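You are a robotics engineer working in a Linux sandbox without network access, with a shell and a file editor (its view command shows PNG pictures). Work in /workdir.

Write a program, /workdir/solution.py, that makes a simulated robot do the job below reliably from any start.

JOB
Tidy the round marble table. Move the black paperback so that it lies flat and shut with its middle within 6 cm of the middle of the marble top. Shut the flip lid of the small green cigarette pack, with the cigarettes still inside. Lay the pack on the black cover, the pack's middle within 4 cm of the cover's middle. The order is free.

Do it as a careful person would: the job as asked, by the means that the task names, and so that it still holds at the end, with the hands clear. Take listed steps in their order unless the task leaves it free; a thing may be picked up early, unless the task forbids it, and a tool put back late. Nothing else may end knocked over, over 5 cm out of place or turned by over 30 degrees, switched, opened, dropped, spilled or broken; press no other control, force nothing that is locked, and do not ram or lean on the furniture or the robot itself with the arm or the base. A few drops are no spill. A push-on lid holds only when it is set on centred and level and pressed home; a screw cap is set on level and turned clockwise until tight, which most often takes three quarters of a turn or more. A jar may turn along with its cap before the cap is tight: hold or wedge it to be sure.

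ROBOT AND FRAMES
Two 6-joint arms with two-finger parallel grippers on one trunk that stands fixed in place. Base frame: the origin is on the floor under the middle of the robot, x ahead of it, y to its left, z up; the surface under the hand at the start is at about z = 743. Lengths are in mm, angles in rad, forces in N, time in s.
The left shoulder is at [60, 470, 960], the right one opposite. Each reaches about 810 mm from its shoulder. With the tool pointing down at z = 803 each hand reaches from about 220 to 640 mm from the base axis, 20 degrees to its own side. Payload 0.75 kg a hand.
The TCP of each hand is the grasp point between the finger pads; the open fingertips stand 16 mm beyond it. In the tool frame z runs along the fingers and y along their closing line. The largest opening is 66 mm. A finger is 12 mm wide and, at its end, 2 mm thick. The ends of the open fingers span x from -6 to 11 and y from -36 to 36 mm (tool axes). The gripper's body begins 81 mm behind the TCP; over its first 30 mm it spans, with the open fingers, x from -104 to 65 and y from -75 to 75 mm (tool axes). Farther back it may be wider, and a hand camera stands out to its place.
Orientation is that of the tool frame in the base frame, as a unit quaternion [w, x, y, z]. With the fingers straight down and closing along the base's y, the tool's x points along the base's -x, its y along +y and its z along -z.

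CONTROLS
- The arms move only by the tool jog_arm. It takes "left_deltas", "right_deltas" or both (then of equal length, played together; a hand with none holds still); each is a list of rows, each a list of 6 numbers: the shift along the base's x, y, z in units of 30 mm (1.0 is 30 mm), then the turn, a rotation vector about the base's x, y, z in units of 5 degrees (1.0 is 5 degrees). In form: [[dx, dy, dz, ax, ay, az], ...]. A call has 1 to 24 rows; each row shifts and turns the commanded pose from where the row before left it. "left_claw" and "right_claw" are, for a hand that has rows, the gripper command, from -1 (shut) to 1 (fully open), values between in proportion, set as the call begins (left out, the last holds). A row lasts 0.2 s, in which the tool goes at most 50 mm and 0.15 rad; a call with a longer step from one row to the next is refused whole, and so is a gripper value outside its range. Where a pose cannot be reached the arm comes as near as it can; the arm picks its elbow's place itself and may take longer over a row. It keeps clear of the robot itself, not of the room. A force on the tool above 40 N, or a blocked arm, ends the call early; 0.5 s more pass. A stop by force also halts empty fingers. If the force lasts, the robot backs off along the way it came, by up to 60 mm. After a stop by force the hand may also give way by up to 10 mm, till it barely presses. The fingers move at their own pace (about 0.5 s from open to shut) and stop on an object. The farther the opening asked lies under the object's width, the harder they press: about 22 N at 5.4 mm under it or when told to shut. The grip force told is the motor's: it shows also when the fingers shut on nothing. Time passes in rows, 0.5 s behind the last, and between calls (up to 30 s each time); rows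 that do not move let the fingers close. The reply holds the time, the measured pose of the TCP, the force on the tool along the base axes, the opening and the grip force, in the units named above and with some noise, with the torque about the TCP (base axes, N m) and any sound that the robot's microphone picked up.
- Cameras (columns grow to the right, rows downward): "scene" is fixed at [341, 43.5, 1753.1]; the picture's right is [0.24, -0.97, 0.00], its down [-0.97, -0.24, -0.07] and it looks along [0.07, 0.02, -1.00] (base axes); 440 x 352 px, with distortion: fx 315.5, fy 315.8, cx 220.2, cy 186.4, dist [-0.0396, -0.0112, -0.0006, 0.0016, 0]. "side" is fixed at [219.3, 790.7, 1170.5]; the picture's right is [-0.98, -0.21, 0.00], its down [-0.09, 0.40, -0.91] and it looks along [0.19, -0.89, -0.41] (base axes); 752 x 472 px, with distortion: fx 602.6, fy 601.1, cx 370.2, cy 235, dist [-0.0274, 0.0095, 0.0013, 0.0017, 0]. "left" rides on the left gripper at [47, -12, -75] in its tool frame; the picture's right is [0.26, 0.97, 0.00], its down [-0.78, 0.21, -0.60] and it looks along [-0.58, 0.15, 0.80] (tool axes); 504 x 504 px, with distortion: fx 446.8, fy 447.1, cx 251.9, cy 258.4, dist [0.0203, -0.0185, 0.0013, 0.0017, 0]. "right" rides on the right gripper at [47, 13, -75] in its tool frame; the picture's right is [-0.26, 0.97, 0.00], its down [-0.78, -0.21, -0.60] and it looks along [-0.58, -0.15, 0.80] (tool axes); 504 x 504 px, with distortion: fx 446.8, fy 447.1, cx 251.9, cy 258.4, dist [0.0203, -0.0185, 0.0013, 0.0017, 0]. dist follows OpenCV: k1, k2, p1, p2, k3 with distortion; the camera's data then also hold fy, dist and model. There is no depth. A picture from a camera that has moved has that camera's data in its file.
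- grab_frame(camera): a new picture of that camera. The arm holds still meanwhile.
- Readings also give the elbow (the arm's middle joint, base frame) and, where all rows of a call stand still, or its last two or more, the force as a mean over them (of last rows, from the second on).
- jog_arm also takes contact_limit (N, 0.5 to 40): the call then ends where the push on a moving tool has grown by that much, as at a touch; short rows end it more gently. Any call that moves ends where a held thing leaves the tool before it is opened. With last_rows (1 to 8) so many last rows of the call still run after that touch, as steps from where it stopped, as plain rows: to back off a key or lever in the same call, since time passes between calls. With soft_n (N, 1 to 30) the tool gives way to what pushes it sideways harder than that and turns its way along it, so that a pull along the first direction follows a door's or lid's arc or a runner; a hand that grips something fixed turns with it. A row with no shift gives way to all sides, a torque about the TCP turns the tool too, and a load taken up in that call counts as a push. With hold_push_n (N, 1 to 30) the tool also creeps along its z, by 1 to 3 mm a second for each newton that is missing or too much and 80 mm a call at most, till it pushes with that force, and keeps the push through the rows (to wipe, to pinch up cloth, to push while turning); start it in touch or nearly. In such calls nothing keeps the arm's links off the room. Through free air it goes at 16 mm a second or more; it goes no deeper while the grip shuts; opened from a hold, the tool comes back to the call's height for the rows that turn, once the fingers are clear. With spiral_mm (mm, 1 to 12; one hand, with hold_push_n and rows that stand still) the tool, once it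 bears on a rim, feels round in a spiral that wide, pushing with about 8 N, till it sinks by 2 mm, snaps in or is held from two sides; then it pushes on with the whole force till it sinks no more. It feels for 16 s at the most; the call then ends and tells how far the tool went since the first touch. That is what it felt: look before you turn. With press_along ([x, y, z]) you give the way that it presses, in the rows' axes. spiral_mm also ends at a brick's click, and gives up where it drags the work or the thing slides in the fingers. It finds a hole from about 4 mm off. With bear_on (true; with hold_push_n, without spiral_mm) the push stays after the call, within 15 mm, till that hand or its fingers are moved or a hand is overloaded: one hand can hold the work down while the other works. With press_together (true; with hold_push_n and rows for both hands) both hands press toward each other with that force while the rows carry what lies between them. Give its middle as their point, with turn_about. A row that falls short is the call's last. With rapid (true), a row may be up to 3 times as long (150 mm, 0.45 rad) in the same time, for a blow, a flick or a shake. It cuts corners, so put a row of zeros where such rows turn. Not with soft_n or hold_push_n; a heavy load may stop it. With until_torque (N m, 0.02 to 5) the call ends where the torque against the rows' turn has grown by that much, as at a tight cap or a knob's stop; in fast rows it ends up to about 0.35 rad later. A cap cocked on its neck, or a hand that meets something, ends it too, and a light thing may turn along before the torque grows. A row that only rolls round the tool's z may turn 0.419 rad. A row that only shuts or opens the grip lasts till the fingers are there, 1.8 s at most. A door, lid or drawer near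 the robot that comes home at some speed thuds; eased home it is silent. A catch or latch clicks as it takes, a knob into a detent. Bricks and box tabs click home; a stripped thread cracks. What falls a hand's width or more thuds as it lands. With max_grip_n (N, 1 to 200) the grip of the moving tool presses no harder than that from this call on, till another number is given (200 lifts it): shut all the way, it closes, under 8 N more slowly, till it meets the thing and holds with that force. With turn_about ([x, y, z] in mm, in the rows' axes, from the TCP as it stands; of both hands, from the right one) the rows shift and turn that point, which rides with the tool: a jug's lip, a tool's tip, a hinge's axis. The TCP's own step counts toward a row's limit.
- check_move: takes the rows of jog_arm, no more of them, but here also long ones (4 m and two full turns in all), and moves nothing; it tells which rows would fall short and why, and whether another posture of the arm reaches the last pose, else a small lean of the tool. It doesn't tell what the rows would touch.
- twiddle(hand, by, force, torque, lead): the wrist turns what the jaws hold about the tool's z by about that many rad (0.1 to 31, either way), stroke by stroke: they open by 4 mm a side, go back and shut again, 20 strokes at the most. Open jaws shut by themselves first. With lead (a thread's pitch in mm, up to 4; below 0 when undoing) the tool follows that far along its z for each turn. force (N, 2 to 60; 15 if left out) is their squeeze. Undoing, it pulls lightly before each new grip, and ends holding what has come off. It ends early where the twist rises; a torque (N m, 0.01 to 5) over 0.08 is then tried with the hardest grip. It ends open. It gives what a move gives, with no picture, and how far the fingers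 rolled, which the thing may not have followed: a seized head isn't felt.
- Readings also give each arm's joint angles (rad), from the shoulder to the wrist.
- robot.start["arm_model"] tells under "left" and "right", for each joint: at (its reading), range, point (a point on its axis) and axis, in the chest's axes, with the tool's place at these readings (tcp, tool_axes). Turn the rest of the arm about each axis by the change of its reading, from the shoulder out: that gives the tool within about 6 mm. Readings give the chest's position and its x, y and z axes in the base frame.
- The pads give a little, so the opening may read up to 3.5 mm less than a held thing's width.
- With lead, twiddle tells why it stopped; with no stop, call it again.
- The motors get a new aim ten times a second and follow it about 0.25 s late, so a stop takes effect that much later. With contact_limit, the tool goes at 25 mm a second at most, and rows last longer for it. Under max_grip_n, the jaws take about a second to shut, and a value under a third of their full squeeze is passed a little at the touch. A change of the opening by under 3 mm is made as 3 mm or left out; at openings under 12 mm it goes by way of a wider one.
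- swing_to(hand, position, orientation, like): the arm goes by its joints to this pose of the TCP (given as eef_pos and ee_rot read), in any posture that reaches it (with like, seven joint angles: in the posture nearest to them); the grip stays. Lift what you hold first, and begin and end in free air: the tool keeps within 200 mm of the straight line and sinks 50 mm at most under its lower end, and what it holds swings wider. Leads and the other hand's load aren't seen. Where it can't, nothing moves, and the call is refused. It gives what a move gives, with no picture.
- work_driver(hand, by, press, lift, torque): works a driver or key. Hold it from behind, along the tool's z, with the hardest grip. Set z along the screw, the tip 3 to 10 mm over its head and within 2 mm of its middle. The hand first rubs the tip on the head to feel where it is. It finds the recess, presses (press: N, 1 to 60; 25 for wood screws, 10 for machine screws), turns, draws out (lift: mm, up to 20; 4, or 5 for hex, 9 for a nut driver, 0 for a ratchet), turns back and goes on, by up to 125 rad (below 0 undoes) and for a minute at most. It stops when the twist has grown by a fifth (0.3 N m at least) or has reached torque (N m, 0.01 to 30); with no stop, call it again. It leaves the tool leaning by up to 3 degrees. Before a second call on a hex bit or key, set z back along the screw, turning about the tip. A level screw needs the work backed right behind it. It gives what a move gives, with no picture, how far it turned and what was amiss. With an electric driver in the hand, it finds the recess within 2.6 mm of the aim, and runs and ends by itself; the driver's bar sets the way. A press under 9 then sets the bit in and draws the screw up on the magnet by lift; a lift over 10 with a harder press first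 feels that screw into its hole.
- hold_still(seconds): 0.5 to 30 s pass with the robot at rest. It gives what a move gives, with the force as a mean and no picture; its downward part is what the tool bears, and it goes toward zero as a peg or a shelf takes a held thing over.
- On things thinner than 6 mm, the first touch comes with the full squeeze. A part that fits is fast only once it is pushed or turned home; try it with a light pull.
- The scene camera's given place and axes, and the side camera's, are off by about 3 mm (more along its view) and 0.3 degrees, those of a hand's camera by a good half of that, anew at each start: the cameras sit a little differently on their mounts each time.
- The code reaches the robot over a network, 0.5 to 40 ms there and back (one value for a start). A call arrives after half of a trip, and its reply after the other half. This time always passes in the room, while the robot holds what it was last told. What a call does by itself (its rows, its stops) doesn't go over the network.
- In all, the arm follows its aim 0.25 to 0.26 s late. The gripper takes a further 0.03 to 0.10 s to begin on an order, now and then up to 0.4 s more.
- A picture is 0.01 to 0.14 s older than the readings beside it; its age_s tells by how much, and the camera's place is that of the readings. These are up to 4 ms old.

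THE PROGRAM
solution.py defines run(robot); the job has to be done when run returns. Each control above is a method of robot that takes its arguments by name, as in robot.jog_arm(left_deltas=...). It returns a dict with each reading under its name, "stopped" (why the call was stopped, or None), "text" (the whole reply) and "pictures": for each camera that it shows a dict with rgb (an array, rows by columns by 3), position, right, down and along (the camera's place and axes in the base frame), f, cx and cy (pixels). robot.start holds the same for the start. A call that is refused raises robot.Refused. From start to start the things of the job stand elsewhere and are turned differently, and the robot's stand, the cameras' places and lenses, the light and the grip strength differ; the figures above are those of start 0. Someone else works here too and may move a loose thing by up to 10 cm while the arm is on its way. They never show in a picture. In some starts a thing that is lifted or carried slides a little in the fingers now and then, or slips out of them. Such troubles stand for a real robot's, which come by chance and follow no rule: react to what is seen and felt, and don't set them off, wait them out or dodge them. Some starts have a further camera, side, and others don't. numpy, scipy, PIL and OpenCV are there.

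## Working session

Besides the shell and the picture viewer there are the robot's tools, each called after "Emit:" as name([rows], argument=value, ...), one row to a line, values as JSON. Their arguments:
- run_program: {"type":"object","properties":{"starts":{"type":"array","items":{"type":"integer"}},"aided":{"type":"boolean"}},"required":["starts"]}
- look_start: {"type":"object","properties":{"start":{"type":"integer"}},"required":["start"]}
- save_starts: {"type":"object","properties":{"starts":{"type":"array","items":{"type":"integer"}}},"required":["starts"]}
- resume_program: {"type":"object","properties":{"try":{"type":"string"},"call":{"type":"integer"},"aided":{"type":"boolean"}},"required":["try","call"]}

Start 0 reads:
clock: 0.0
left_eef_pos: [367.5, 199.8, 982.3]
left_ee_rot: [-0.004, 0.001, 1.0, 0.004]
left_force: [-0.9, 0.8, 0.6]
left_torque: [0.04, 0.03, -0.01]
left_width: 65.9
left_finger_force: 0.0
left_joint angles: [0.721, 0.199, 0.0, 1.576, 0.0, 1.377, 0.719]
left_elbow: [148.2, 392.2, 1242.0]
right_eef_pos: [334.8, -115.0, 978.3]
right_ee_rot: [-0.004, 0.0, 1.0, -0.004]
right_force: [0.0, 0.9, -0.3]
right_torque: [-0.06, 0.05, -0.01]
right_width: 65.9
right_finger_force: 0.0
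right_joint angles: [0.913, 0.335, 0.0, 1.388, 0.002, 1.431, 0.911]
right_elbow: [154.9, -348.0, 1224.0]
chest position: [-0.2, 0.1, 960.0]
chest axes: [[1.0, -0.0002, 0.0], [0.0002, 1.0, 0.0], [0.0, 0.0, 1.0]]
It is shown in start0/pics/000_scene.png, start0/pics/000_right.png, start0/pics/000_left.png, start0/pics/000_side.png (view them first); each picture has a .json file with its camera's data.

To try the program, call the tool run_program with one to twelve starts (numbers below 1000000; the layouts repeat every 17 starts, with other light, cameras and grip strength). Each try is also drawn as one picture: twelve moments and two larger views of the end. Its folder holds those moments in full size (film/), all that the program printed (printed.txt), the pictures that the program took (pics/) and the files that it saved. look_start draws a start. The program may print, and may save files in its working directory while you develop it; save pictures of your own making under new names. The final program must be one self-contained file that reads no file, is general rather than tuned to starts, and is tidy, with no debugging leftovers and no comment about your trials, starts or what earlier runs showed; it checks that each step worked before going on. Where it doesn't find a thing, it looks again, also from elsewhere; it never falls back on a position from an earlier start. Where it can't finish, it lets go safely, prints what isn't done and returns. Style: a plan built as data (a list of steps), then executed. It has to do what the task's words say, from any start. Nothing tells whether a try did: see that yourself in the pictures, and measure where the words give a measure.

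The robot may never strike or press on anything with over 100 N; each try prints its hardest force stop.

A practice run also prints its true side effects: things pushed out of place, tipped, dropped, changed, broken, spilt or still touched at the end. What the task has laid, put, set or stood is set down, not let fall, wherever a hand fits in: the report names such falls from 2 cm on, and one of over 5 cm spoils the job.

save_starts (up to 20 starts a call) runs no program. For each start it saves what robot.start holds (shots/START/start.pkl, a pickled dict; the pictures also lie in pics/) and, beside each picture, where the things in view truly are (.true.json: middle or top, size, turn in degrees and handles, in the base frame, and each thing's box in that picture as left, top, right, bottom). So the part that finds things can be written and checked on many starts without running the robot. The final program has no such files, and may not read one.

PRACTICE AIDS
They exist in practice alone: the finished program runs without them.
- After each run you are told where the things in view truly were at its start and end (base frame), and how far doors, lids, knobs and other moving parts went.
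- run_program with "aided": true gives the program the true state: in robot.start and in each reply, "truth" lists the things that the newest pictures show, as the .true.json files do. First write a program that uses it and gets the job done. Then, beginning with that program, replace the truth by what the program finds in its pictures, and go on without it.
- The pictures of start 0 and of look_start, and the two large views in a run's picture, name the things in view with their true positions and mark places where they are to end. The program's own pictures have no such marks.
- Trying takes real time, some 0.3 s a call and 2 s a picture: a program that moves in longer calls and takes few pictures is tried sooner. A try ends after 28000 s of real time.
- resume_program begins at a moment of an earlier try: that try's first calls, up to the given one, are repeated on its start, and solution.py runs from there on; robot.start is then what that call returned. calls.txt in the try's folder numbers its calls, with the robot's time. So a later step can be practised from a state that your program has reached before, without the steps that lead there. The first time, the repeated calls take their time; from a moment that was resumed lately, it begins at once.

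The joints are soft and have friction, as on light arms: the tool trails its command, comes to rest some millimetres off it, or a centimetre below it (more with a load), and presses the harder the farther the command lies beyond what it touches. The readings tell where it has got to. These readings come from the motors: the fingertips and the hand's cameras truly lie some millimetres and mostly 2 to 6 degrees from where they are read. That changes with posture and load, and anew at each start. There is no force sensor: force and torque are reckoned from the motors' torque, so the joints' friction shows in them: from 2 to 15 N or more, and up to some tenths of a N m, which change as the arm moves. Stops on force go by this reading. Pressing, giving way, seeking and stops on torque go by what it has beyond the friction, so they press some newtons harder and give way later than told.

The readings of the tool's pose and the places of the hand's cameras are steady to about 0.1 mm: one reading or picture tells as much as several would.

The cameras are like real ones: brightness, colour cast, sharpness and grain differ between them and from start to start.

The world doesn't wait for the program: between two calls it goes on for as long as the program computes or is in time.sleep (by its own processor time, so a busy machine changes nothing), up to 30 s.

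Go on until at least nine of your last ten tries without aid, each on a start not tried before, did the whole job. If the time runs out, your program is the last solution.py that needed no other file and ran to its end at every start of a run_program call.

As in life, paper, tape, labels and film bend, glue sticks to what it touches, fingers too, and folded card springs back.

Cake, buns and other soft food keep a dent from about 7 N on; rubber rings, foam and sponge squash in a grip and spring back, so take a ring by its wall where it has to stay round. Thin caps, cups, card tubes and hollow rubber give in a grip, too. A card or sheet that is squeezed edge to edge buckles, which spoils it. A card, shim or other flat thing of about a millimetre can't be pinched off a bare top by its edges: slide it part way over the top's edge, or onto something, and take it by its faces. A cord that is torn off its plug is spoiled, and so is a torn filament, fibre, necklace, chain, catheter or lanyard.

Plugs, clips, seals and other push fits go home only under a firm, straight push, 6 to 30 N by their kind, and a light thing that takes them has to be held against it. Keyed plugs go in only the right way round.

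```bash
cd /workdir; ls -laR . | head -50; cat start0/pics/*.json; nproc; free -g; python3 -c "import numpy, scipy, cv2, PIL, sys; print(sys.version, numpy.__version__, scipy.__version__, cv2.__version__, PIL.__version__)"; pip list 2>/dev/null
```

```text
.:
total 16
drwxr-xr-x  4 agent agent 4096 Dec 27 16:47 .
drwxr-xr-x 22 root  root  4096 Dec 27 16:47 ..
drwxr-xr-x  2 agent agent 4096 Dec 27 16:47 pics
drwxr-xr-x  3 agent agent 4096 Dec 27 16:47 start0

./pics:
total 8
drwxr-xr-x 2 agent agent 4096 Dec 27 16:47 .
drwxr-xr-x 4 agent agent 4096 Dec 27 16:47 ..

./start0:
total 12
drwxr-xr-x 3 agent agent 4096 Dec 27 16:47 .
drwxr-xr-x 4 agent agent 4096 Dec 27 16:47 ..
drwxr-xr-x 2 agent agent 4096 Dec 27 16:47 pics

./start0/pics:
total 1376
drwxr-xr-x 2 agent agent   4096 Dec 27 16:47 .
drwxr-xr-x 3 agent agent   4096 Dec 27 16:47 ..
-rw-r--r-- 1 agent agent    273 Jan  1  1970 000_left.json
-rw-r--r-- 1 agent agent 362079 Jan  1  1970 000_left.png
-rw-r--r-- 1 agent agent    277 Jan  1  1970 000_right.json
-rw-r--r-- 1 agent agent 354850 Jan  1  1970 000_right.png
-rw-r--r-- 1 agent agent    275 Jan  1  1970 000_scene.json
-rw-r--r-- 1 agent agent 223077 Jan  1  1970 000_scene.png
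-rw-r--r-- 1 agent agent    275 Jan  1  1970 000_side.json
-rw-r--r-- 1 agent agent 437733 Jan  1  1970 000_side.png
{"position": [320.7, 186.5, 1058.4], "right": [-0.2542, 0.9671, 0.0065], "down": [0.7794, 0.2008, 0.5935], "along": [0.5726, 0.156, -0.8048], "f": 446.8, "cx": 251.9, "cy": 258.4, "fy": 447.1, "dist": [0.0203, -0.0185, 0.0013, 0.0017, 0], "model": "radial", "age_s": 0.045}{"position": [287.6, -102.3, 1054.6], "right": [0.2567, 0.9664, -0.0119], "down": [0.7796, -0.1998, 0.5936], "along": [0.5713, -0.1616, -0.8047], "f": 446.8, "cx": 251.9, "cy": 258.4, "fy": 447.1, "dist": [0.0203, -0.0185, 0.0013, 0.0017, 0], "model": "radial", "age_s": 0.023}{"position": [341.0, 43.5, 1753.1], "right": [0.2438, -0.9698, 0.0], "down": [-0.9674, -0.2432, -0.0709], "along": [0.0687, 0.0173, -0.9975], "f": 315.5, "cx": 220.2, "cy": 186.4, "fy": 315.8, "dist": [-0.0396, -0.0112, -0.0006, 0.0016, 0], "model": "radial", "age_s": 0.064}{"position": [219.3, 790.7, 1170.5], "right": [-0.9776, -0.2105, 0.0], "down": [-0.0867, 0.4027, -0.9112], "along": [0.1919, -0.8908, -0.4119], "f": 602.6, "cx": 370.2, "cy": 235.0, "fy": 601.1, "dist": [-0.0274, 0.0095, 0.0013, 0.0017, 0], "model": "radial", "age_s": 0.075}2
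               total        used        free      shared  buff/cache   available
Mem:               3           0           3           0           0           3
Swap:              0           0           0
3.13.15 (main, Aug  5 2026, 12:25:43) [GCC 15.3.0] 2.3.5 1.16.1 4.12.0 12.3.0
```

View /workdir/start0/pics/000_scene.png

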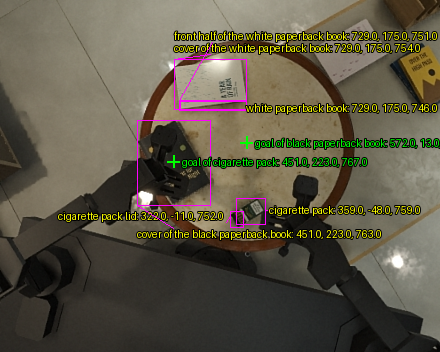

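View /workdir/start0/pics/000_right.png

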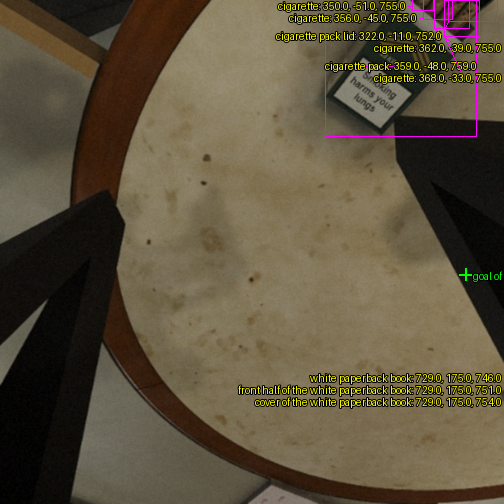

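View /workdir/start0/pics/000_left.png

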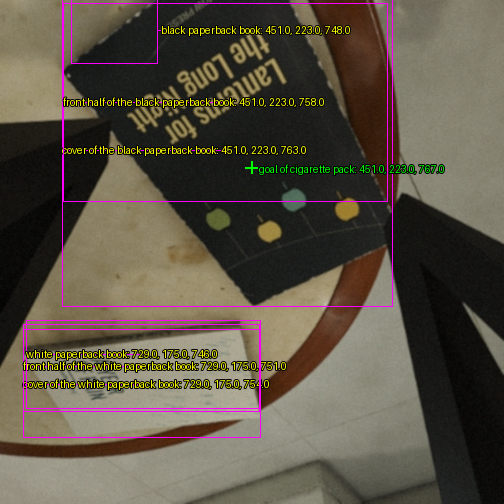

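View /workdir/start0/pics/000_side.png

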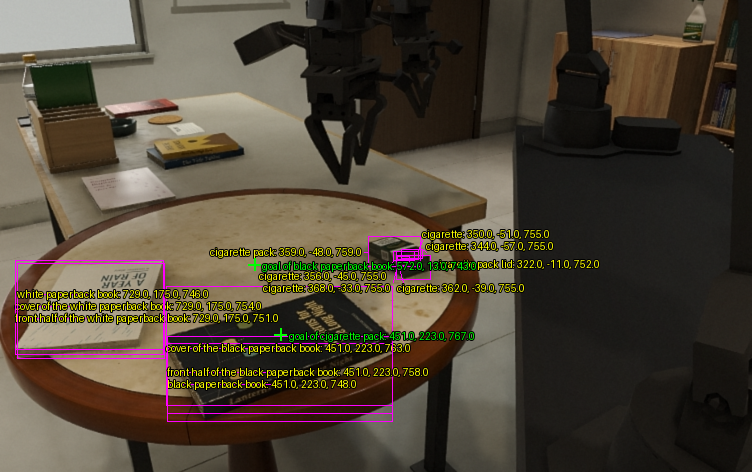

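Emit:
save_starts(starts=[0,1,2,3,4,5,6,7,8,9,10,11,12,13,14,15,16])

```text
shots/0: start.pkl, pics/000_scene.true.json, pics/000_right.true.json, pics/000_left.true.json, pics/000_side.true.json
shots/1: start.pkl, pics/000_scene.true.json, pics/000_right.true.json, pics/000_left.true.json, pics/000_side.true.json
shots/2: start.pkl, pics/000_scene.true.json, pics/000_right.true.json, pics/000_left.true.json, pics/000_side.true.json
shots/3: start.pkl, pics/000_scene.true.json, pics/000_right.true.json, pics/000_left.true.json, pics/000_side.true.json
shots/4: start.pkl, pics/000_scene.true.json, pics/000_right.true.json, pics/000_left.true.json, pics/000_side.true.json
shots/5: start.pkl, pics/000_scene.true.json, pics/000_right.true.json, pics/000_left.true.json, pics/000_side.true.json
shots/6: start.pkl, pics/000_scene.true.json, pics/000_right.true.json, pics/000_left.true.json, pics/000_side.true.json
shots/7: start.pkl, pics/000_scene.true.json, pics/000_right.true.json, pics/000_left.true.json, pics/000_side.true.json
shots/8: start.pkl, pics/000_scene.true.json, pics/000_right.true.json, pics/000_left.true.json, pics/000_side.true.json
shots/9: start.pkl, pics/000_scene.true.json, pics/000_right.true.json, pics/000_left.true.json, pics/000_side.true.json
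shots/10: start.pkl, pics/000_scene.true.json, pics/000_right.true.json, pics/000_left.true.json, pics/000_side.true.json
shots/11: start.pkl, pics/000_scene.true.json, pics/000_right.true.json, pics/000_left.true.json, pics/000_side.true.json
shots/12: start.pkl, pics/000_scene.true.json, pics/000_right.true.json, pics/000_left.true.json, pics/000_side.true.json
shots/13: start.pkl, pics/000_scene.true.json, pics/000_right.true.json, pics/000_left.true.json, pics/000_side.true.json
shots/14: start.pkl, pics/000_scene.true.json, pics/000_right.true.json, pics/000_left.true.json, pics/000_side.true.json
shots/15: start.pkl, pics/000_scene.true.json, pics/000_right.true.json, pics/000_left.true.json, pics/000_side.true.json
shots/16: start.pkl, pics/000_scene.true.json, pics/000_right.true.json, pics/000_left.true.json, pics/000_side.true.json
```

```bash
cd /workdir; ls -la shots/0 shots/0/pics; python3 -c "
import pickle, json
d=pickle.load(open('shots/0/start.pkl','rb'))
for k,v in d.items():
    if k=='pictures':
        for c,p in v.items():
            print(c,{a:(b.shape if hasattr(b,'shape') and a=='rgb' else b) for a,b in p.items()})
    else: print(k,':',v)
"; python3 -m json.tool --compact shots/0/pics/000_scene.true.json; python3 -m json.tool --compact shots/0/pics/000_side.true.json
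```

```text
shots/0:
total 3000
drwxr-xr-x  3 agent agent    4096 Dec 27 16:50 .
drwxr-xr-x 19 agent agent    4096 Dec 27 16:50 ..
drwxr-xr-x  2 agent agent    4096 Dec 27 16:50 pics
-rw-r--r--  1 agent agent 3059014 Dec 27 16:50 start.pkl

shots/0/pics:
total 1396
drwxr-xr-x 2 agent agent   4096 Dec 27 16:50 .
drwxr-xr-x 3 agent agent   4096 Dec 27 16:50 ..
-rw-r--r-- 1 agent agent    273 Jan  1  1970 000_left.json
-rw-r--r-- 1 agent agent 371589 Jan  1  1970 000_left.png
-rw-r--r-- 1 agent agent   2576 Jan  1  1970 000_left.true.json
-rw-r--r-- 1 agent agent    277 Jan  1  1970 000_right.json
-rw-r--r-- 1 agent agent 362831 Jan  1  1970 000_right.png
-rw-r--r-- 1 agent agent   2662 Jan  1  1970 000_right.true.json
-rw-r--r-- 1 agent agent    275 Jan  1  1970 000_scene.json
-rw-r--r-- 1 agent agent 216473 Jan  1  1970 000_scene.png
-rw-r--r-- 1 agent agent   2586 Jan  1  1970 000_scene.true.json
-rw-r--r-- 1 agent agent    275 Jan  1  1970 000_side.json
-rw-r--r-- 1 agent agent 434071 Jan  1  1970 000_side.png
-rw-r--r-- 1 agent agent   2787 Jan  1  1970 000_side.true.json
stopped : None
text : clock: 0.0
left_eef_pos: [367.5, 199.8, 982.3]
left_ee_rot: [-0.004, 0.001, 1.0, 0.004]
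left_force: [-0.9, 0.8, 0.6]
left_torque: [0.04, 0.03, -0.01]
left_width: 65.9
left_finger_force: 0.0
left_joint angles: [0.721, 0.199, 0.0, 1.576, 0.0, 1.377, 0.719]
left_elbow: [148.2, 392.2, 1242.0]
right_eef_pos: [334.8, -115.0, 978.3]
right_ee_rot: [-0.004, 0.0, 1.0, -0.004]
right_force: [0.0, 0.9, -0.3]
right_torque: [-0.06, 0.05, -0.01]
right_width: 65.9
right_finger_force: 0.0
right_joint angles: [0.913, 0.335, 0.0, 1.388, 0.002, 1.431, 0.911]
right_elbow: [154.9, -348.0, 1224.0]
chest position: [-0.2, 0.1, 960.0]
chest axes: [[1.0, -0.0002, 0.0], [0.0002, 1.0, 0.0], [0.0, 0.0, 1.0]]
clock : 0.0
left_eef_pos : [367.5, 199.8, 982.3]
left_ee_rot : [-0.004, 0.001, 1.0, 0.004]
left_force : [-0.9, 0.8, 0.6]
left_torque : [0.04, 0.03, -0.01]
left_width : 65.9
left_finger_force : 0.0
left_joint angles : [0.721, 0.199, 0.0, 1.576, 0.0, 1.377, 0.719]
left_elbow : [148.2, 392.2, 1242.0]
right_eef_pos : [334.8, -115.0, 978.3]
right_ee_rot : [-0.004, 0.0, 1.0, -0.004]
right_force : [0.0, 0.9, -0.3]
right_torque : [-0.06, 0.05, -0.01]
right_width : 65.9
right_finger_force : 0.0
right_joint angles : [0.913, 0.335, 0.0, 1.388, 0.002, 1.431, 0.911]
right_elbow : [154.9, -348.0, 1224.0]
chest position : [-0.2, 0.1, 960.0]
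chest axes : [[1.0, -0.0002, 0.0], [0.0002, 1.0, 0.0], [0.0, 0.0, 1.0]]
scene {'position': array([ 341. ,   43.5, 1753.1]), 'right': array([ 0.2438, -0.9698,  0.    ]), 'down': array([-0.9674, -0.2432, -0.0709]), 'along': array([ 0.0687,  0.0173, -0.9975]), 'f': 315.5, 'cx': 220.2, 'cy': 186.4, 'fy': 315.8, 'dist': array([-0.0396, -0.0112, -0.0006,  0.0016,  0.    ]), 'model': 'radial', 'age_s': 0.064, 'rgb': (352, 440, 3)}
right {'position': array([ 287.6, -102.3, 1054.6]), 'right': array([ 0.2567,  0.9664, -0.0119]), 'down': array([ 0.7796, -0.1998,  0.5936]), 'along': array([ 0.5713, -0.1616, -0.8047]), 'f': 446.8, 'cx': 251.9, 'cy': 258.4, 'fy': 447.1, 'dist': array([ 0.0203, -0.0185,  0.0013,  0.0017,  0.    ]), 'model': 'radial', 'age_s': 0.023, 'rgb': (504, 504, 3)}
left {'position': array([ 320.7,  186.5, 1058.4]), 'right': array([-0.2542,  0.9671,  0.0065]), 'down': array([0.7794, 0.2008, 0.5935]), 'along': array([ 0.5726,  0.156 , -0.8048]), 'f': 446.8, 'cx': 251.9, 'cy': 258.4, 'fy': 447.1, 'dist': array([ 0.0203, -0.0185,  0.0013,  0.0017,  0.    ]), 'model': 'radial', 'age_s': 0.045, 'rgb': (504, 504, 3)}
side {'position': array([ 219.3,  790.7, 1170.5]), 'right': array([-0.9776, -0.2105,  0.    ]), 'down': array([-0.0867,  0.4027, -0.9112]), 'along': array([ 0.1919, -0.8908, -0.4119]), 'f': 602.6, 'cx': 370.2, 'cy': 235.0, 'fy': 601.1, 'dist': array([-0.0274,  0.0095,  0.0013,  0.0017,  0.    ]), 'model': 'radial', 'age_s': 0.075, 'rgb': (472, 752, 3)}
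arm_model : {'left': {'at': [0.721, 0.19827, 0.0, 1.57516, 0.00017, 1.37794, 0.71855], 'range': [[-3.05433, 3.05433], [-1.81514, 1.22173], [0.0, 0.0], [0.03491, 3.10669], [-3.05433, 3.05433], [-1.8326, 2.19911], [-3.05433, 3.05433]], 'point': [[60.0, 470.0, -48.1], [60.0, 470.0, 0.0], [60.0, 470.0, 0.0], [148.2, 392.4, 282.4], [295.4, 263.1, 242.1], [369.0, 198.5, 222.0], [368.2, 199.1, 117.3]], 'axis': [[0.0, 0.0, -1.0], [0.6601, 0.7511, 0.0], [0.0, 0.0, 0.0], [0.6601, 0.7511, 0.0], [-0.7358, 0.6466, 0.2013], [0.6601, 0.7512, -0.0002], [0.0075, -0.0063, 1.0]], 'slides': [False, False, False, False, False, False, False], 'tcp': [367.6, 199.7, 22.3], 'tool_axes': [[-1.0, 0.0016, 0.0067], [0.0017, 1.0, 0.0063], [-0.0067, 0.0063, -1.0]]}, 'right': {'at': [0.91193, 0.3351, 0.0, 1.38823, 0.00122, 1.43082, 0.91124], 'range': [[-3.05433, 3.05433], [-1.81514, 1.22173], [0.0, 0.0], [0.03491, 3.10669], [-3.05433, 3.05433], [-1.8326, 2.19911], [-3.05433, 3.05433]], 'point': [[60.0, -470.0, -48.0], [60.0, -470.0, 0.0], [60.0, -470.0, 0.0], [154.8, -347.5, 263.7], [275.8, -191.2, 233.3], [336.3, -113.0, 218.1], [335.4, -114.0, 113.4]], 'axis': [[0.0, 0.0, 1.0], [-0.7907, 0.6122, 0.0], [0.0, 0.0, 0.0], [-0.7907, 0.6122, 0.0], [0.605, 0.7815, -0.1521], [-0.7906, 0.6123, 0.0013], [-0.0088, -0.0093, -0.9999]], 'slides': [False, False, False, False, False, False, False], 'tcp': [334.7, -114.9, 18.4], 'tool_axes': [[-1.0, 0.0002, 0.008], [0.0001, 1.0, -0.0093], [-0.008, -0.0093, -0.9999]]}}
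{"time_s":0.0,"things":[{"name":"black paperback book","centre":[451.0,223.0,748.0],"size":[140.0,232.0,10.0],"yaw":-46.0,"tilt":0,"foot_top_z":[743.0,753.0]},{"name":"round marble top","top":[572.0,13.0,743.0],"size":[490.0,490.0],"yaw":45.0},{"name":"cigarette pack lid","centre":[322.0,-11.0,752.0],"handles":[[317.0,-6.0,759.0]],"moves":"turns","axis":[-0.71,-0.71,0.0],"pivot":[332.0,-21.0,755.0],"now":98.9,"shut_open":[0.0,150.0],"box":[230,211,243,227]},{"name":"cigarette pack","centre":[359.0,-48.0,759.0],"size":[46.0,76.0,21.0],"yaw":45.0,"tilt":9,"foot_top_z":[743.0,776.0],"box":[236,198,265,224]},{"name":"cigarette","centre":[344.0,-57.0,755.0],"size":[7.0,83.0,8.0],"yaw":45.0,"tilt":9,"foot_top_z":[744.0,765.0]},{"name":"cover of the black paperback book","centre":[451.0,223.0,763.0],"handles":[[498.0,174.0,764.0]],"moves":"turns","axis":[-0.72,-0.7,0.0],"pivot":[402.0,273.0,764.0],"now":-0.0,"shut_open":[0.0,180.0],"box":[137,120,210,205]},{"name":"cigarette","centre":[350.0,-51.0,755.0],"size":[7.0,83.0,8.0],"yaw":45.0,"tilt":9,"foot_top_z":[744.0,765.0]},{"name":"cigarette","centre":[356.0,-45.0,755.0],"size":[7.0,83.0,8.0],"yaw":45.0,"tilt":9,"foot_top_z":[744.0,765.0]},{"name":"front half of the black paperback book","centre":[451.0,223.0,758.0],"handles":[[498.0,174.0,758.0]],"moves":"turns","axis":[-0.72,-0.7,0.0],"pivot":[402.0,273.0,753.0],"now":-0.0,"shut_open":[0.0,180.0]},{"name":"cigarette","centre":[362.0,-39.0,755.0],"size":[7.0,83.0,8.0],"yaw":45.0,"tilt":9,"foot_top_z":[744.0,765.0]},{"name":"cigarette","centre":[368.0,-33.0,755.0],"size":[7.0,83.0,8.0],"yaw":45.0,"tilt":9,"foot_top_z":[744.0,765.0]},{"name":"cover of the white paperback book","centre":[729.0,175.0,754.0],"handles":[[793.0,201.0,755.0]],"moves":"turns","axis":[0.37,-0.93,0.0],"pivot":[663.0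,149.0,755.0],"now":-0.0,"shut_open":[0.0,180.0],"box":[174,59,246,109]},{"name":"front half of the white paperback book","centre":[729.0,175.0,751.0],"handles":[[793.0,201.0,751.0]],"moves":"turns","axis":[0.37,-0.93,0.0],"pivot":[663.0,149.0,749.0],"now":-0.0,"shut_open":[0.0,180.0],"box":[179,100,246,110]},{"name":"white paperback book","centre":[729.0,175.0,746.0],"size":[142.0,218.0,6.0],"yaw":22.0,"tilt":0,"foot_top_z":[743.0,749.0],"box":[180,101,246,110]}]}
{"time_s":0.0,"things":[{"name":"black paperback book","centre":[451.0,223.0,748.0],"size":[140.0,232.0,10.0],"yaw":-46.0,"tilt":0,"foot_top_z":[743.0,753.0],"box":[167,343,392,421]},{"name":"round marble top","top":[572.0,13.0,743.0],"size":[490.0,490.0],"yaw":45.0},{"name":"cigarette pack lid","centre":[322.0,-11.0,752.0],"handles":[[317.0,-6.0,759.0]],"moves":"turns","axis":[-0.71,-0.71,0.0],"pivot":[332.0,-21.0,755.0],"now":98.9,"shut_open":[0.0,150.0],"box":[396,255,430,279]},{"name":"cigarette pack","centre":[359.0,-48.0,759.0],"size":[46.0,76.0,21.0],"yaw":45.0,"tilt":9,"foot_top_z":[743.0,776.0],"box":[368,236,420,266]},{"name":"cigarette","centre":[344.0,-57.0,755.0],"size":[7.0,83.0,8.0],"yaw":45.0,"tilt":9,"foot_top_z":[744.0,765.0],"box":[401,249,422,258]},{"name":"cover of the black paperback book","centre":[451.0,223.0,763.0],"handles":[[498.0,174.0,764.0]],"moves":"turns","axis":[-0.72,-0.7,0.0],"pivot":[402.0,273.0,764.0],"now":-0.0,"shut_open":[0.0,180.0],"box":[166,286,392,405]},{"name":"cigarette","centre":[350.0,-51.0,755.0],"size":[7.0,83.0,8.0],"yaw":45.0,"tilt":9,"foot_top_z":[744.0,765.0],"box":[396,251,418,259]},{"name":"cigarette","centre":[356.0,-45.0,755.0],"size":[7.0,83.0,8.0],"yaw":45.0,"tilt":9,"foot_top_z":[744.0,765.0],"box":[393,251,414,260]},{"name":"front half of the black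 paperback book","centre":[451.0,223.0,758.0],"handles":[[498.0,174.0,758.0]],"moves":"turns","axis":[-0.72,-0.7,0.0],"pivot":[402.0,273.0,753.0],"now":-0.0,"shut_open":[0.0,180.0],"box":[167,336,392,413]},{"name":"cigarette","centre":[362.0,-39.0,755.0],"size":[7.0,83.0,8.0],"yaw":45.0,"tilt":9,"foot_top_z":[744.0,765.0],"box":[397,256,409,262]},{"name":"cigarette","centre":[368.0,-33.0,755.0],"size":[7.0,83.0,8.0],"yaw":45.0,"tilt":9,"foot_top_z":[744.0,765.0],"box":[397,259,405,265]},{"name":"cover of the white paperback book","centre":[729.0,175.0,754.0],"handles":[[793.0,201.0,755.0]],"moves":"turns","axis":[0.37,-0.93,0.0],"pivot":[663.0,149.0,755.0],"now":-0.0,"shut_open":[0.0,180.0],"box":[15,260,163,349]},{"name":"front half of the white paperback book","centre":[729.0,175.0,751.0],"handles":[[793.0,201.0,751.0]],"moves":"turns","axis":[0.37,-0.93,0.0],"pivot":[663.0,149.0,749.0],"now":-0.0,"shut_open":[0.0,180.0],"box":[15,260,163,354]},{"name":"white paperback book","centre":[729.0,175.0,746.0],"size":[142.0,218.0,6.0],"yaw":22.0,"tilt":0,"foot_top_z":[743.0,749.0],"box":[17,263,164,358]}]}
```

```bash
cd /workdir; mkdir -p dev view; cat > dev/summ.py <<'E'
import json,glob,pickle,sys
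import numpy as np
def things(s):
    T={}
    for f in sorted(glob.glob(f'shots/{s}/pics/*.true.json')):
        for t in json.load(open(f))['things']:
            T.setdefault(t['name'],t)
    return T
if __name__=='__main__':
  for s in sys.argv[1:] or range(17):
    T=things(s); d=pickle.load(open(f'shots/{s}/start.pkl','rb'))
    print('==',s,list(d['pictures']),'L',d['left_eef_pos'],'R',d['right_eef_pos'],'scene',d['pictures']['scene']['position'],d['pictures']['scene']['f'],d['pictures']['scene']['rgb'].shape, d['chest position'])
    for n,t in T.items():
        if n.startswith('front half'): continue
        print('   ',n,{k:v for k,v in t.items() if k in('centre','top','size','yaw','tilt','foot_top_z','now','pivot')})
E
python3 dev/summ.py
```

```text
== 0 ['scene', 'right', 'left', 'side'] L [367.5, 199.8, 982.3] R [334.8, -115.0, 978.3] scene [ 341.    43.5 1753.1] 315.5 (352, 440, 3) [-0.2, 0.1, 960.0]
    black paperback book {'centre': [451.0, 223.0, 748.0], 'size': [140.0, 232.0, 10.0], 'yaw': -46.0, 'tilt': 0, 'foot_top_z': [743.0, 753.0]}
    round marble top {'top': [572.0, 13.0, 743.0], 'size': [490.0, 490.0], 'yaw': 45.0}
    cigarette pack lid {'centre': [322.0, -11.0, 752.0], 'pivot': [332.0, -21.0, 755.0], 'now': 98.9}
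    cigarette pack {'centre': [359.0, -48.0, 759.0], 'size': [46.0, 76.0, 21.0], 'yaw': 45.0, 'tilt': 9, 'foot_top_z': [743.0, 776.0]}
    cigarette {'centre': [344.0, -57.0, 755.0], 'size': [7.0, 83.0, 8.0], 'yaw': 45.0, 'tilt': 9, 'foot_top_z': [744.0, 765.0]}
    cover of the black paperback book {'centre': [451.0, 223.0, 763.0], 'pivot': [402.0, 273.0, 764.0], 'now': -0.0}
    cover of the white paperback book {'centre': [729.0, 175.0, 754.0], 'pivot': [663.0, 149.0, 755.0], 'now': -0.0}
    white paperback book {'centre': [729.0, 175.0, 746.0], 'size': [142.0, 218.0, 6.0], 'yaw': 22.0, 'tilt': 0, 'foot_top_z': [743.0, 749.0]}
== 1 ['scene', 'right', 'left', 'side'] L [397.8, 284.5, 1016.3] R [330.3, -128.4, 1041.6] scene [ 788.1  -85.8 2066.7] 475.0 (352, 440, 3) [0.1, -0.1, 960.2]
    black paperback book {'centre': [451.0, 223.0, 748.0], 'size': [140.0, 232.0, 10.0], 'yaw': -46.0, 'tilt': 0, 'foot_top_z': [743.0, 753.0]}
    round marble top {'top': [572.0, 13.0, 743.0], 'size': [490.0, 490.0], 'yaw': 45.0}
    cigarette pack lid {'centre': [322.0, -11.0, 752.0], 'pivot': [332.0, -21.0, 755.0], 'now': 98.9}
    cigarette pack {'centre': [359.0, -48.0, 759.0], 'size': [46.0, 76.0, 21.0], 'yaw': 45.0, 'tilt': 9, 'foot_top_z': [743.0, 776.0]}
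    cover of the black paperback book {'centre': [451.0, 223.0, 763.0], 'pivot': [402.0, 273.0, 764.0], 'now': -0.0}
    cigarette {'centre': [344.0, -57.0, 755.0], 'size': [7.0, 83.0, 8.0], 'yaw': 45.0, 'tilt': 9, 'foot_top_z': [744.0, 765.0]}
    cover of the white paperback book {'centre': [729.0, 175.0, 754.0], 'pivot': [663.0, 149.0, 755.0], 'now': -0.0}
    white paperback book {'centre': [729.0, 175.0, 746.0], 'size': [142.0, 218.0, 6.0], 'yaw': 22.0, 'tilt': 0, 'foot_top_z': [743.0, 749.0]}
== 2 ['scene', 'right', 'left', 'side'] L [366.0, 318.6, 940.3] R [350.7, -48.0, 968.0] scene [ 400.9  278.2 1735.2] 362.2 (352, 440, 3) [0.0, -0.2, 959.9]
    black paperback book {'centre': [451.0, 294.0, 748.0], 'size': [140.0, 232.0, 10.0], 'yaw': -46.0, 'tilt': 0, 'foot_top_z': [743.0, 753.0]}
    round marble top {'top': [572.0, 84.0, 743.0], 'size': [490.0, 490.0], 'yaw': 45.0}
    cigarette pack lid {'centre': [323.0, 59.0, 752.0], 'pivot': [332.0, 50.0, 755.0], 'now': 98.9}
    cigarette pack {'centre': [359.0, 22.0, 759.0], 'size': [46.0, 76.0, 21.0], 'yaw': 45.0, 'tilt': 9, 'foot_top_z': [743.0, 776.0]}
    cover of the black paperback book {'centre': [451.0, 294.0, 763.0], 'pivot': [402.0, 344.0, 764.0], 'now': -0.0}
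    cigarette {'centre': [368.0, 38.0, 755.0], 'size': [7.0, 83.0, 8.0], 'yaw': 45.0, 'tilt': 9, 'foot_top_z': [744.0, 765.0]}
    cover of the white paperback book {'centre': [729.0, 246.0, 754.0], 'pivot': [663.0, 220.0, 755.0], 'now': -0.0}
    white paperback book {'centre': [729.0, 246.0, 746.0], 'size': [142.0, 218.0, 6.0], 'yaw': 22.0, 'tilt': 0, 'foot_top_z': [743.0, 749.0]}
== 3 ['scene', 'right', 'left', 'side'] L [365.8, 203.2, 953.5] R [405.0, -103.3, 946.6] scene [ 751.3   95.7 1711.8] 396.1 (352, 440, 3) [-0.0, 0.1, 960.0]
    black paperback book {'centre': [451.0, 223.0, 748.0], 'size': [140.0, 232.0, 10.0], 'yaw': -46.0, 'tilt': 0, 'foot_top_z': [743.0, 753.0]}
    round marble top {'top': [572.0, 13.0, 743.0], 'size': [490.0, 490.0], 'yaw': 45.0}
    cigarette pack lid {'centre': [322.0, -11.0, 752.0], 'pivot': [332.0, -21.0, 755.0], 'now': 98.9}
    cigarette pack {'centre': [359.0, -48.0, 759.0], 'size': [46.0, 76.0, 21.0], 'yaw': 45.0, 'tilt': 9, 'foot_top_z': [743.0, 776.0]}
    cigarette {'centre': [344.0, -57.0, 755.0], 'size': [7.0, 83.0, 8.0], 'yaw': 45.0, 'tilt': 9, 'foot_top_z': [744.0, 765.0]}
    cover of the black paperback book {'centre': [451.0, 223.0, 763.0], 'pivot': [402.0, 273.0, 764.0], 'now': -0.0}
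    cover of the white paperback book {'centre': [729.0, 175.0, 754.0], 'pivot': [663.0, 149.0, 755.0], 'now': -0.0}
    white paperback book {'centre': [729.0, 175.0, 746.0], 'size': [142.0, 218.0, 6.0], 'yaw': 22.0, 'tilt': 0, 'foot_top_z': [743.0, 749.0]}
== 4 ['scene', 'right', 'left', 'side'] L [348.0, 333.9, 965.4] R [347.2, -68.1, 995.5] scene [ 702.9  246.6 1714.2] 357.9 (352, 440, 3) [0.1, 0.2, 960.1]
    black paperback book {'centre': [451.0, 294.0, 748.0], 'size': [140.0, 232.0, 10.0], 'yaw': -46.0, 'tilt': 0, 'foot_top_z': [743.0, 753.0]}
    round marble top {'top': [572.0, 84.0, 743.0], 'size': [490.0, 490.0], 'yaw': 45.0}
    cigarette pack lid {'centre': [323.0, 59.0, 752.0], 'pivot': [332.0, 50.0, 755.0], 'now': 98.9}
    cigarette pack {'centre': [359.0, 22.0, 759.0], 'size': [46.0, 76.0, 21.0], 'yaw': 45.0, 'tilt': 9, 'foot_top_z': [743.0, 776.0]}
    cover of the black paperback book {'centre': [451.0, 294.0, 763.0], 'pivot': [402.0, 344.0, 764.0], 'now': -0.0}
    cigarette {'centre': [368.0, 38.0, 755.0], 'size': [7.0, 83.0, 8.0], 'yaw': 45.0, 'tilt': 9, 'foot_top_z': [744.0, 765.0]}
    cover of the white paperback book {'centre': [729.0, 246.0, 754.0], 'pivot': [663.0, 220.0, 755.0], 'now': -0.0}
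    white paperback book {'centre': [729.0, 246.0, 746.0], 'size': [142.0, 218.0, 6.0], 'yaw': 22.0, 'tilt': 0, 'foot_top_z': [743.0, 749.0]}
== 5 ['scene', 'right', 'left', 'side'] L [366.8, 268.9, 1025.9] R [283.0, -60.6, 917.3] scene [ 593.8  -17.1 1754. ] 395.9 (352, 440, 3) [0.2, -0.1, 960.1]
    black paperback book {'centre': [451.0, 223.0, 748.0], 'size': [140.0, 232.0, 10.0], 'yaw': -46.0, 'tilt': 0, 'foot_top_z': [743.0, 753.0]}
    round marble top {'top': [572.0, 13.0, 743.0], 'size': [490.0, 490.0], 'yaw': 45.0}
    cigarette pack lid {'centre': [322.0, -11.0, 752.0], 'pivot': [332.0, -21.0, 755.0], 'now': 98.9}
    cigarette pack {'centre': [359.0, -48.0, 759.0], 'size': [46.0, 76.0, 21.0], 'yaw': 45.0, 'tilt': 9, 'foot_top_z': [743.0, 776.0]}
    cigarette {'centre': [344.0, -57.0, 755.0], 'size': [7.0, 83.0, 8.0], 'yaw': 45.0, 'tilt': 9, 'foot_top_z': [744.0, 765.0]}
    cover of the black paperback book {'centre': [451.0, 223.0, 763.0], 'pivot': [402.0, 273.0, 764.0], 'now': -0.0}
== 6 ['scene', 'right', 'left', 'side'] L [359.7, 213.0, 1014.1] R [344.2, -83.1, 1006.4] scene [ 355.3  267.7 1716.6] 399.6 (352, 440, 3) [0.0, -0.0, 959.9]
    black paperback book {'centre': [451.0, 223.0, 748.0], 'size': [140.0, 232.0, 10.0], 'yaw': -46.0, 'tilt': 0, 'foot_top_z': [743.0, 753.0]}
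    round marble top {'top': [572.0, 13.0, 743.0], 'size': [490.0, 490.0], 'yaw': 45.0}
    cigarette pack lid {'centre': [322.0, -11.0, 752.0], 'pivot': [332.0, -21.0, 755.0], 'now': 98.9}
    cigarette pack {'centre': [359.0, -48.0, 759.0], 'size': [46.0, 76.0, 21.0], 'yaw': 45.0, 'tilt': 9, 'foot_top_z': [743.0, 776.0]}
    cigarette {'centre': [344.0, -57.0, 755.0], 'size': [7.0, 83.0, 8.0], 'yaw': 45.0, 'tilt': 9, 'foot_top_z': [744.0, 765.0]}
    cover of the black paperback book {'centre': [451.0, 223.0, 763.0], 'pivot': [402.0, 273.0, 764.0], 'now': -0.0}
    cover of the white paperback book {'centre': [729.0, 175.0, 754.0], 'pivot': [663.0, 149.0, 755.0], 'now': -0.0}
== 7 ['scene', 'right', 'left', 'side'] L [395.4, 354.0, 962.1] R [352.2, -35.4, 988.8] scene [ 113.7  -77.9 1692. ] 404.1 (352, 440, 3) [-0.0, -0.0, 959.9]
    black paperback book {'centre': [416.0, 258.0, 748.0], 'size': [140.0, 232.0, 10.0], 'yaw': -46.0, 'tilt': 0, 'foot_top_z': [743.0, 753.0]}
    round marble top {'top': [537.0, 49.0, 743.0], 'size': [490.0, 490.0], 'yaw': 45.0}
    cigarette pack lid {'centre': [287.0, 24.0, 752.0], 'pivot': [296.0, 15.0, 755.0], 'now': 98.9}
    cigarette pack {'centre': [324.0, -13.0, 759.0], 'size': [46.0, 76.0, 21.0], 'yaw': 45.0, 'tilt': 9, 'foot_top_z': [743.0, 776.0]}
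    cover of the black paperback book {'centre': [416.0, 258.0, 763.0], 'pivot': [367.0, 308.0, 764.0], 'now': -0.0}
    cigarette {'centre': [326.0, -3.0, 755.0], 'size': [7.0, 83.0, 8.0], 'yaw': 45.0, 'tilt': 9, 'foot_top_z': [744.0, 765.0]}
    cover of the white paperback book {'centre': [694.0, 211.0, 754.0], 'pivot': [628.0, 184.0, 755.0], 'now': -0.0}
    white paperback book {'centre': [694.0, 211.0, 746.0], 'size': [142.0, 218.0, 6.0], 'yaw': 22.0, 'tilt': 0, 'foot_top_z': [743.0, 749.0]}
== 8 ['scene', 'right', 'left', 'side'] L [442.9, 209.6, 944.3] R [347.1, -70.1, 971.6] scene [ 596.3  282.2 1710.2] 348.2 (352, 440, 3) [-0.0, 0.0, 959.9]
    black paperback book {'centre': [451.0, 223.0, 748.0], 'size': [140.0, 232.0, 10.0], 'yaw': -46.0, 'tilt': 0, 'foot_top_z': [743.0, 753.0]}
    round marble top {'top': [572.0, 13.0, 743.0], 'size': [490.0, 490.0], 'yaw': 45.0}
    cigarette pack lid {'centre': [322.0, -11.0, 752.0], 'pivot': [332.0, -20.0, 755.0], 'now': 98.9}
    cigarette pack {'centre': [359.0, -48.0, 759.0], 'size': [46.0, 76.0, 21.0], 'yaw': 45.0, 'tilt': 9, 'foot_top_z': [743.0, 776.0]}
    cover of the black paperback book {'centre': [451.0, 223.0, 763.0], 'pivot': [402.0, 273.0, 764.0], 'now': -0.0}
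    cigarette {'centre': [344.0, -57.0, 755.0], 'size': [7.0, 83.0, 8.0], 'yaw': 45.0, 'tilt': 9, 'foot_top_z': [744.0, 765.0]}
    cover of the white paperback book {'centre': [729.0, 175.0, 754.0], 'pivot': [663.0, 149.0, 755.0], 'now': -0.0}
    white paperback book {'centre': [729.0, 175.0, 746.0], 'size': [142.0, 218.0, 6.0], 'yaw': 22.0, 'tilt': 0, 'foot_top_z': [743.0, 749.0]}
== 9 ['scene', 'right', 'left', 'side'] L [378.5, 176.9, 987.8] R [348.5, -62.4, 995.1] scene [ 521.5   67.2 1760.1] 362.2 (352, 440, 3) [0.2, 0.1, 960.0]
    black paperback book {'centre': [451.0, 223.0, 748.0], 'size': [140.0, 232.0, 10.0], 'yaw': -46.0, 'tilt': 0, 'foot_top_z': [743.0, 753.0]}
    round marble top {'top': [572.0, 13.0, 743.0], 'size': [490.0, 490.0], 'yaw': 45.0}
    cigarette pack lid {'centre': [322.0, -11.0, 752.0], 'pivot': [332.0, -21.0, 755.0], 'now': 98.9}
    cigarette pack {'centre': [359.0, -48.0, 759.0], 'size': [46.0, 76.0, 21.0], 'yaw': 45.0, 'tilt': 9, 'foot_top_z': [743.0, 776.0]}
    cover of the black paperback book {'centre': [451.0, 223.0, 763.0], 'pivot': [402.0, 273.0, 764.0], 'now': -0.0}
    cigarette {'centre': [368.0, -33.0, 755.0], 'size': [7.0, 83.0, 8.0], 'yaw': 45.0, 'tilt': 9, 'foot_top_z': [744.0, 765.0]}
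    cover of the white paperback book {'centre': [729.0, 175.0, 754.0], 'pivot': [663.0, 149.0, 755.0], 'now': -0.0}
    white paperback book {'centre': [729.0, 175.0, 746.0], 'size': [142.0, 218.0, 6.0], 'yaw': 22.0, 'tilt': 0, 'foot_top_z': [743.0, 749.0]}
== 10 ['scene', 'right', 'left', 'side'] L [364.3, 205.5, 959.0] R [282.6, -64.8, 953.2] scene [ 361.   260.1 1719.7] 400.8 (352, 440, 3) [-0.2, 0.2, 960.2]
    black paperback book {'centre': [451.0, 223.0, 748.0], 'size': [140.0, 232.0, 10.0], 'yaw': -46.0, 'tilt': 0, 'foot_top_z': [743.0, 753.0]}
    round marble top {'top': [572.0, 13.0, 743.0], 'size': [490.0, 490.0], 'yaw': 45.0}
    cigarette pack lid {'centre': [322.0, -11.0, 752.0], 'pivot': [332.0, -21.0, 755.0], 'now': 98.9}
    cigarette pack {'centre': [359.0, -48.0, 759.0], 'size': [46.0, 76.0, 21.0], 'yaw': 45.0, 'tilt': 9, 'foot_top_z': [743.0, 776.0]}
    cigarette {'centre': [344.0, -57.0, 755.0], 'size': [7.0, 83.0, 8.0], 'yaw': 45.0, 'tilt': 9, 'foot_top_z': [744.0, 765.0]}
    cover of the black paperback book {'centre': [451.0, 223.0, 763.0], 'pivot': [402.0, 273.0, 764.0], 'now': -0.0}
    cover of the white paperback book {'centre': [729.0, 175.0, 754.0], 'pivot': [663.0, 149.0, 755.0], 'now': -0.0}
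    white paperback book {'centre': [729.0, 175.0, 746.0], 'size': [142.0, 218.0, 6.0], 'yaw': 22.0, 'tilt': 0, 'foot_top_z': [743.0, 749.0]}
== 11 ['scene', 'right', 'left', 'side'] L [376.0, 285.8, 968.4] R [282.9, -60.3, 917.5] scene [ 566.2   52.1 1760.7] 390.1 (352, 440, 3) [0.2, 0.0, 960.1]
    black paperback book {'centre': [451.0, 294.0, 748.0], 'size': [140.0, 232.0, 10.0], 'yaw': -46.0, 'tilt': 0, 'foot_top_z': [743.0, 753.0]}
    round marble top {'top': [572.0, 84.0, 743.0], 'size': [490.0, 490.0], 'yaw': 45.0}
    cigarette pack lid {'centre': [323.0, 59.0, 752.0], 'pivot': [332.0, 50.0, 755.0], 'now': 98.9}
    cigarette pack {'centre': [359.0, 22.0, 759.0], 'size': [46.0, 76.0, 21.0], 'yaw': 45.0, 'tilt': 9, 'foot_top_z': [743.0, 776.0]}
    cigarette {'centre': [344.0, 14.0, 755.0], 'size': [7.0, 83.0, 8.0], 'yaw': 45.0, 'tilt': 9, 'foot_top_z': [744.0, 765.0]}
    cover of the black paperback book {'centre': [451.0, 294.0, 763.0], 'pivot': [402.0, 344.0, 764.0], 'now': -0.0}
    cover of the white paperback book {'centre': [729.0, 246.0, 754.0], 'pivot': [663.0, 220.0, 755.0], 'now': -0.0}
    white paperback book {'centre': [729.0, 246.0, 746.0], 'size': [142.0, 218.0, 6.0], 'yaw': 22.0, 'tilt': 0, 'foot_top_z': [743.0, 749.0]}
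== 12 ['scene', 'right', 'left', 'side'] L [368.1, 198.4, 993.9] R [341.3, -94.5, 1026.5] scene [ 682.3  108.3 2090.8] 475.0 (352, 440, 3) [-0.2, 0.1, 959.9]
    black paperback book {'centre': [451.0, 223.0, 748.0], 'size': [140.0, 232.0, 10.0], 'yaw': -46.0, 'tilt': 0, 'foot_top_z': [743.0, 753.0]}
    round marble top {'top': [572.0, 13.0, 743.0], 'size': [490.0, 490.0], 'yaw': 45.0}
    cigarette pack lid {'centre': [322.0, -11.0, 752.0], 'pivot': [332.0, -20.0, 755.0], 'now': 98.9}
    cigarette pack {'centre': [359.0, -48.0, 759.0], 'size': [46.0, 76.0, 21.0], 'yaw': 45.0, 'tilt': 9, 'foot_top_z': [743.0, 776.0]}
    cover of the black paperback book {'centre': [451.0, 223.0, 763.0], 'pivot': [402.0, 273.0, 764.0], 'now': -0.0}
    cigarette {'centre': [344.0, -57.0, 755.0], 'size': [7.0, 83.0, 8.0], 'yaw': 45.0, 'tilt': 9, 'foot_top_z': [744.0, 765.0]}
    cover of the white paperback book {'centre': [729.0, 175.0, 754.0], 'pivot': [663.0, 149.0, 755.0], 'now': -0.0}
    white paperback book {'centre': [729.0, 175.0, 746.0], 'size': [142.0, 218.0, 6.0], 'yaw': 22.0, 'tilt': 0, 'foot_top_z': [743.0, 749.0]}
== 13 ['scene', 'right', 'left', 'side'] L [451.1, 240.7, 956.4] R [400.0, -120.2, 944.0] scene [ 799.2    2.3 1697.8] 462.1 (352, 440, 3) [-0.0, -0.1, 960.1]
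    black paperback book {'centre': [451.0, 223.0, 748.0], 'size': [140.0, 232.0, 10.0], 'yaw': -46.0, 'tilt': 0, 'foot_top_z': [743.0, 753.0]}
    round marble top {'top': [572.0, 13.0, 743.0], 'size': [490.0, 490.0], 'yaw': 45.0}
    cigarette pack lid {'centre': [322.0, -11.0, 752.0], 'pivot': [332.0, -21.0, 755.0], 'now': 98.9}
    cigarette pack {'centre': [359.0, -48.0, 759.0], 'size': [46.0, 76.0, 21.0], 'yaw': 45.0, 'tilt': 9, 'foot_top_z': [743.0, 776.0]}
    cover of the black paperback book {'centre': [451.0, 223.0, 763.0], 'pivot': [402.0, 273.0, 764.0], 'now': -0.0}
    cigarette {'centre': [344.0, -57.0, 755.0], 'size': [7.0, 83.0, 8.0], 'yaw': 45.0, 'tilt': 9, 'foot_top_z': [744.0, 765.0]}
    cover of the white paperback book {'centre': [729.0, 175.0, 754.0], 'pivot': [663.0, 149.0, 755.0], 'now': -0.0}
    white paperback book {'centre': [729.0, 175.0, 746.0], 'size': [142.0, 218.0, 6.0], 'yaw': 22.0, 'tilt': 0, 'foot_top_z': [743.0, 749.0]}
== 14 ['scene', 'right', 'left', 'side'] L [318.8, 154.3, 1037.7] R [331.1, -125.7, 1012.8] scene [ 807.2   84.3 1691.3] 415.3 (352, 440, 3) [0.1, -0.1, 959.9]
    black paperback book {'centre': [451.0, 223.0, 748.0], 'size': [140.0, 232.0, 10.0], 'yaw': -46.0, 'tilt': 0, 'foot_top_z': [743.0, 753.0]}
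    round marble top {'top': [572.0, 13.0, 743.0], 'size': [490.0, 490.0], 'yaw': 45.0}
    cigarette pack lid {'centre': [322.0, -11.0, 752.0], 'pivot': [332.0, -21.0, 755.0], 'now': 98.9}
    cigarette pack {'centre': [359.0, -48.0, 759.0], 'size': [46.0, 76.0, 21.0], 'yaw': 45.0, 'tilt': 9, 'foot_top_z': [743.0, 776.0]}
    cigarette {'centre': [344.0, -57.0, 755.0], 'size': [7.0, 83.0, 8.0], 'yaw': 45.0, 'tilt': 9, 'foot_top_z': [744.0, 765.0]}
    cover of the black paperback book {'centre': [451.0, 223.0, 763.0], 'pivot': [402.0, 273.0, 764.0], 'now': -0.0}
== 15 ['scene', 'right', 'left', 'side'] L [377.2, 180.5, 959.9] R [343.0, -86.5, 979.2] scene [ 682.8   39.  1736.2] 421.3 (352, 440, 3) [-0.1, -0.1, 960.2]
    black paperback book {'centre': [451.0, 223.0, 748.0], 'size': [140.0, 232.0, 10.0], 'yaw': -46.0, 'tilt': 0, 'foot_top_z': [743.0, 753.0]}
    round marble top {'top': [572.0, 13.0, 743.0], 'size': [490.0, 490.0], 'yaw': 45.0}
    cigarette pack lid {'centre': [322.0, -11.0, 752.0], 'pivot': [332.0, -21.0, 755.0], 'now': 98.9}
    cigarette pack {'centre': [359.0, -48.0, 759.0], 'size': [46.0, 76.0, 21.0], 'yaw': 45.0, 'tilt': 9, 'foot_top_z': [743.0, 776.0]}
    cover of the black paperback book {'centre': [451.0, 223.0, 763.0], 'pivot': [402.0, 273.0, 764.0], 'now': -0.0}
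    cigarette {'centre': [344.0, -57.0, 755.0], 'size': [7.0, 83.0, 8.0], 'yaw': 45.0, 'tilt': 9, 'foot_top_z': [744.0, 765.0]}
    cover of the white paperback book {'centre': [729.0, 175.0, 754.0], 'pivot': [663.0, 149.0, 755.0], 'now': -0.0}
    white paperback book {'centre': [729.0, 175.0, 746.0], 'size': [142.0, 218.0, 6.0], 'yaw': 22.0, 'tilt': 0, 'foot_top_z': [743.0, 749.0]}
== 16 ['scene', 'right', 'left', 'side'] L [387.2, 252.8, 941.5] R [350.7, -44.5, 978.7] scene [ 721.4  280.6 1700.4] 352.4 (352, 440, 3) [-0.1, -0.2, 960.2]
    black paperback book {'centre': [487.0, 258.0, 748.0], 'size': [140.0, 232.0, 10.0], 'yaw': -46.0, 'tilt': 0, 'foot_top_z': [743.0, 753.0]}
    round marble top {'top': [607.0, 49.0, 743.0], 'size': [490.0, 490.0], 'yaw': 45.0}
    cigarette pack lid {'centre': [358.0, 24.0, 752.0], 'pivot': [367.0, 15.0, 755.0], 'now': 98.9}
    cigarette pack {'centre': [395.0, -13.0, 759.0], 'size': [46.0, 76.0, 21.0], 'yaw': 45.0, 'tilt': 9, 'foot_top_z': [743.0, 776.0]}
    cover of the black paperback book {'centre': [487.0, 258.0, 763.0], 'pivot': [438.0, 308.0, 764.0], 'now': -0.0}
    cigarette {'centre': [379.0, -21.0, 755.0], 'size': [7.0, 83.0, 8.0], 'yaw': 45.0, 'tilt': 9, 'foot_top_z': [744.0, 765.0]}
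    cover of the white paperback book {'centre': [764.0, 211.0, 754.0], 'pivot': [698.0, 184.0, 755.0], 'now': -0.0}
    white paperback book {'centre': [764.0, 211.0, 746.0], 'size': [142.0, 218.0, 6.0], 'yaw': 22.0, 'tilt': 0, 'foot_top_z': [743.0, 749.0]}
```

```bash
cd /workdir; cat > dev/mont.py <<'E'
import cv2,sys,numpy as np
def mont(ims,cols,size=None,labels=None):
    if size is None: size=(max(i.shape[1] for i in ims),max(i.shape[0] for i in ims))
    out=[]
    for k,i in enumerate(ims):
        s=min(size[0]/i.shape[1],size[1]/i.shape[0])
        j=cv2.resize(i,None,fx=s,fy=s,interpolation=cv2.INTER_CUBIC if s>1 else cv2.INTER_AREA)
        if j.ndim==2: j=cv2.cvtColor(j,cv2.COLOR_GRAY2BGR)
        c=np.zeros((size[1],size[0],3),np.uint8); c[:j.shape[0],:j.shape[1]]=j[:size[1],:size[0]]
        if labels: cv2.putText(c,str(labels[k]),(4,16),0,0.55,(0,255,255),1,cv2.LINE_AA)
        out.append(c)
    while len(out)%cols: out.append(np.zeros_like(out[0]))
    return np.vstack([np.hstack(out[r:r+cols]) for r in range(0,len(out),cols)])
if __name__=='__main__':
    o=sys.argv[1]; cols=int(sys.argv[2]); w=int(sys.argv[3]); fs=sys.argv[4:]
    ims=[cv2.imread(f) for f in fs]
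    h=int(w*ims[0].shape[0]/ims[0].shape[1])
    cv2.imwrite(o,mont(ims,cols,(w,h),[f[-22:] for f in fs]))
E
python3 dev/mont.py view/scenes_a.png 3 600 shots/{0..8}/pics/000_scene.png;python3 dev/mont.py view/scenes_b.png 3 600 shots/{9..16}/pics/000_scene.png
```

```text
(no output)
```

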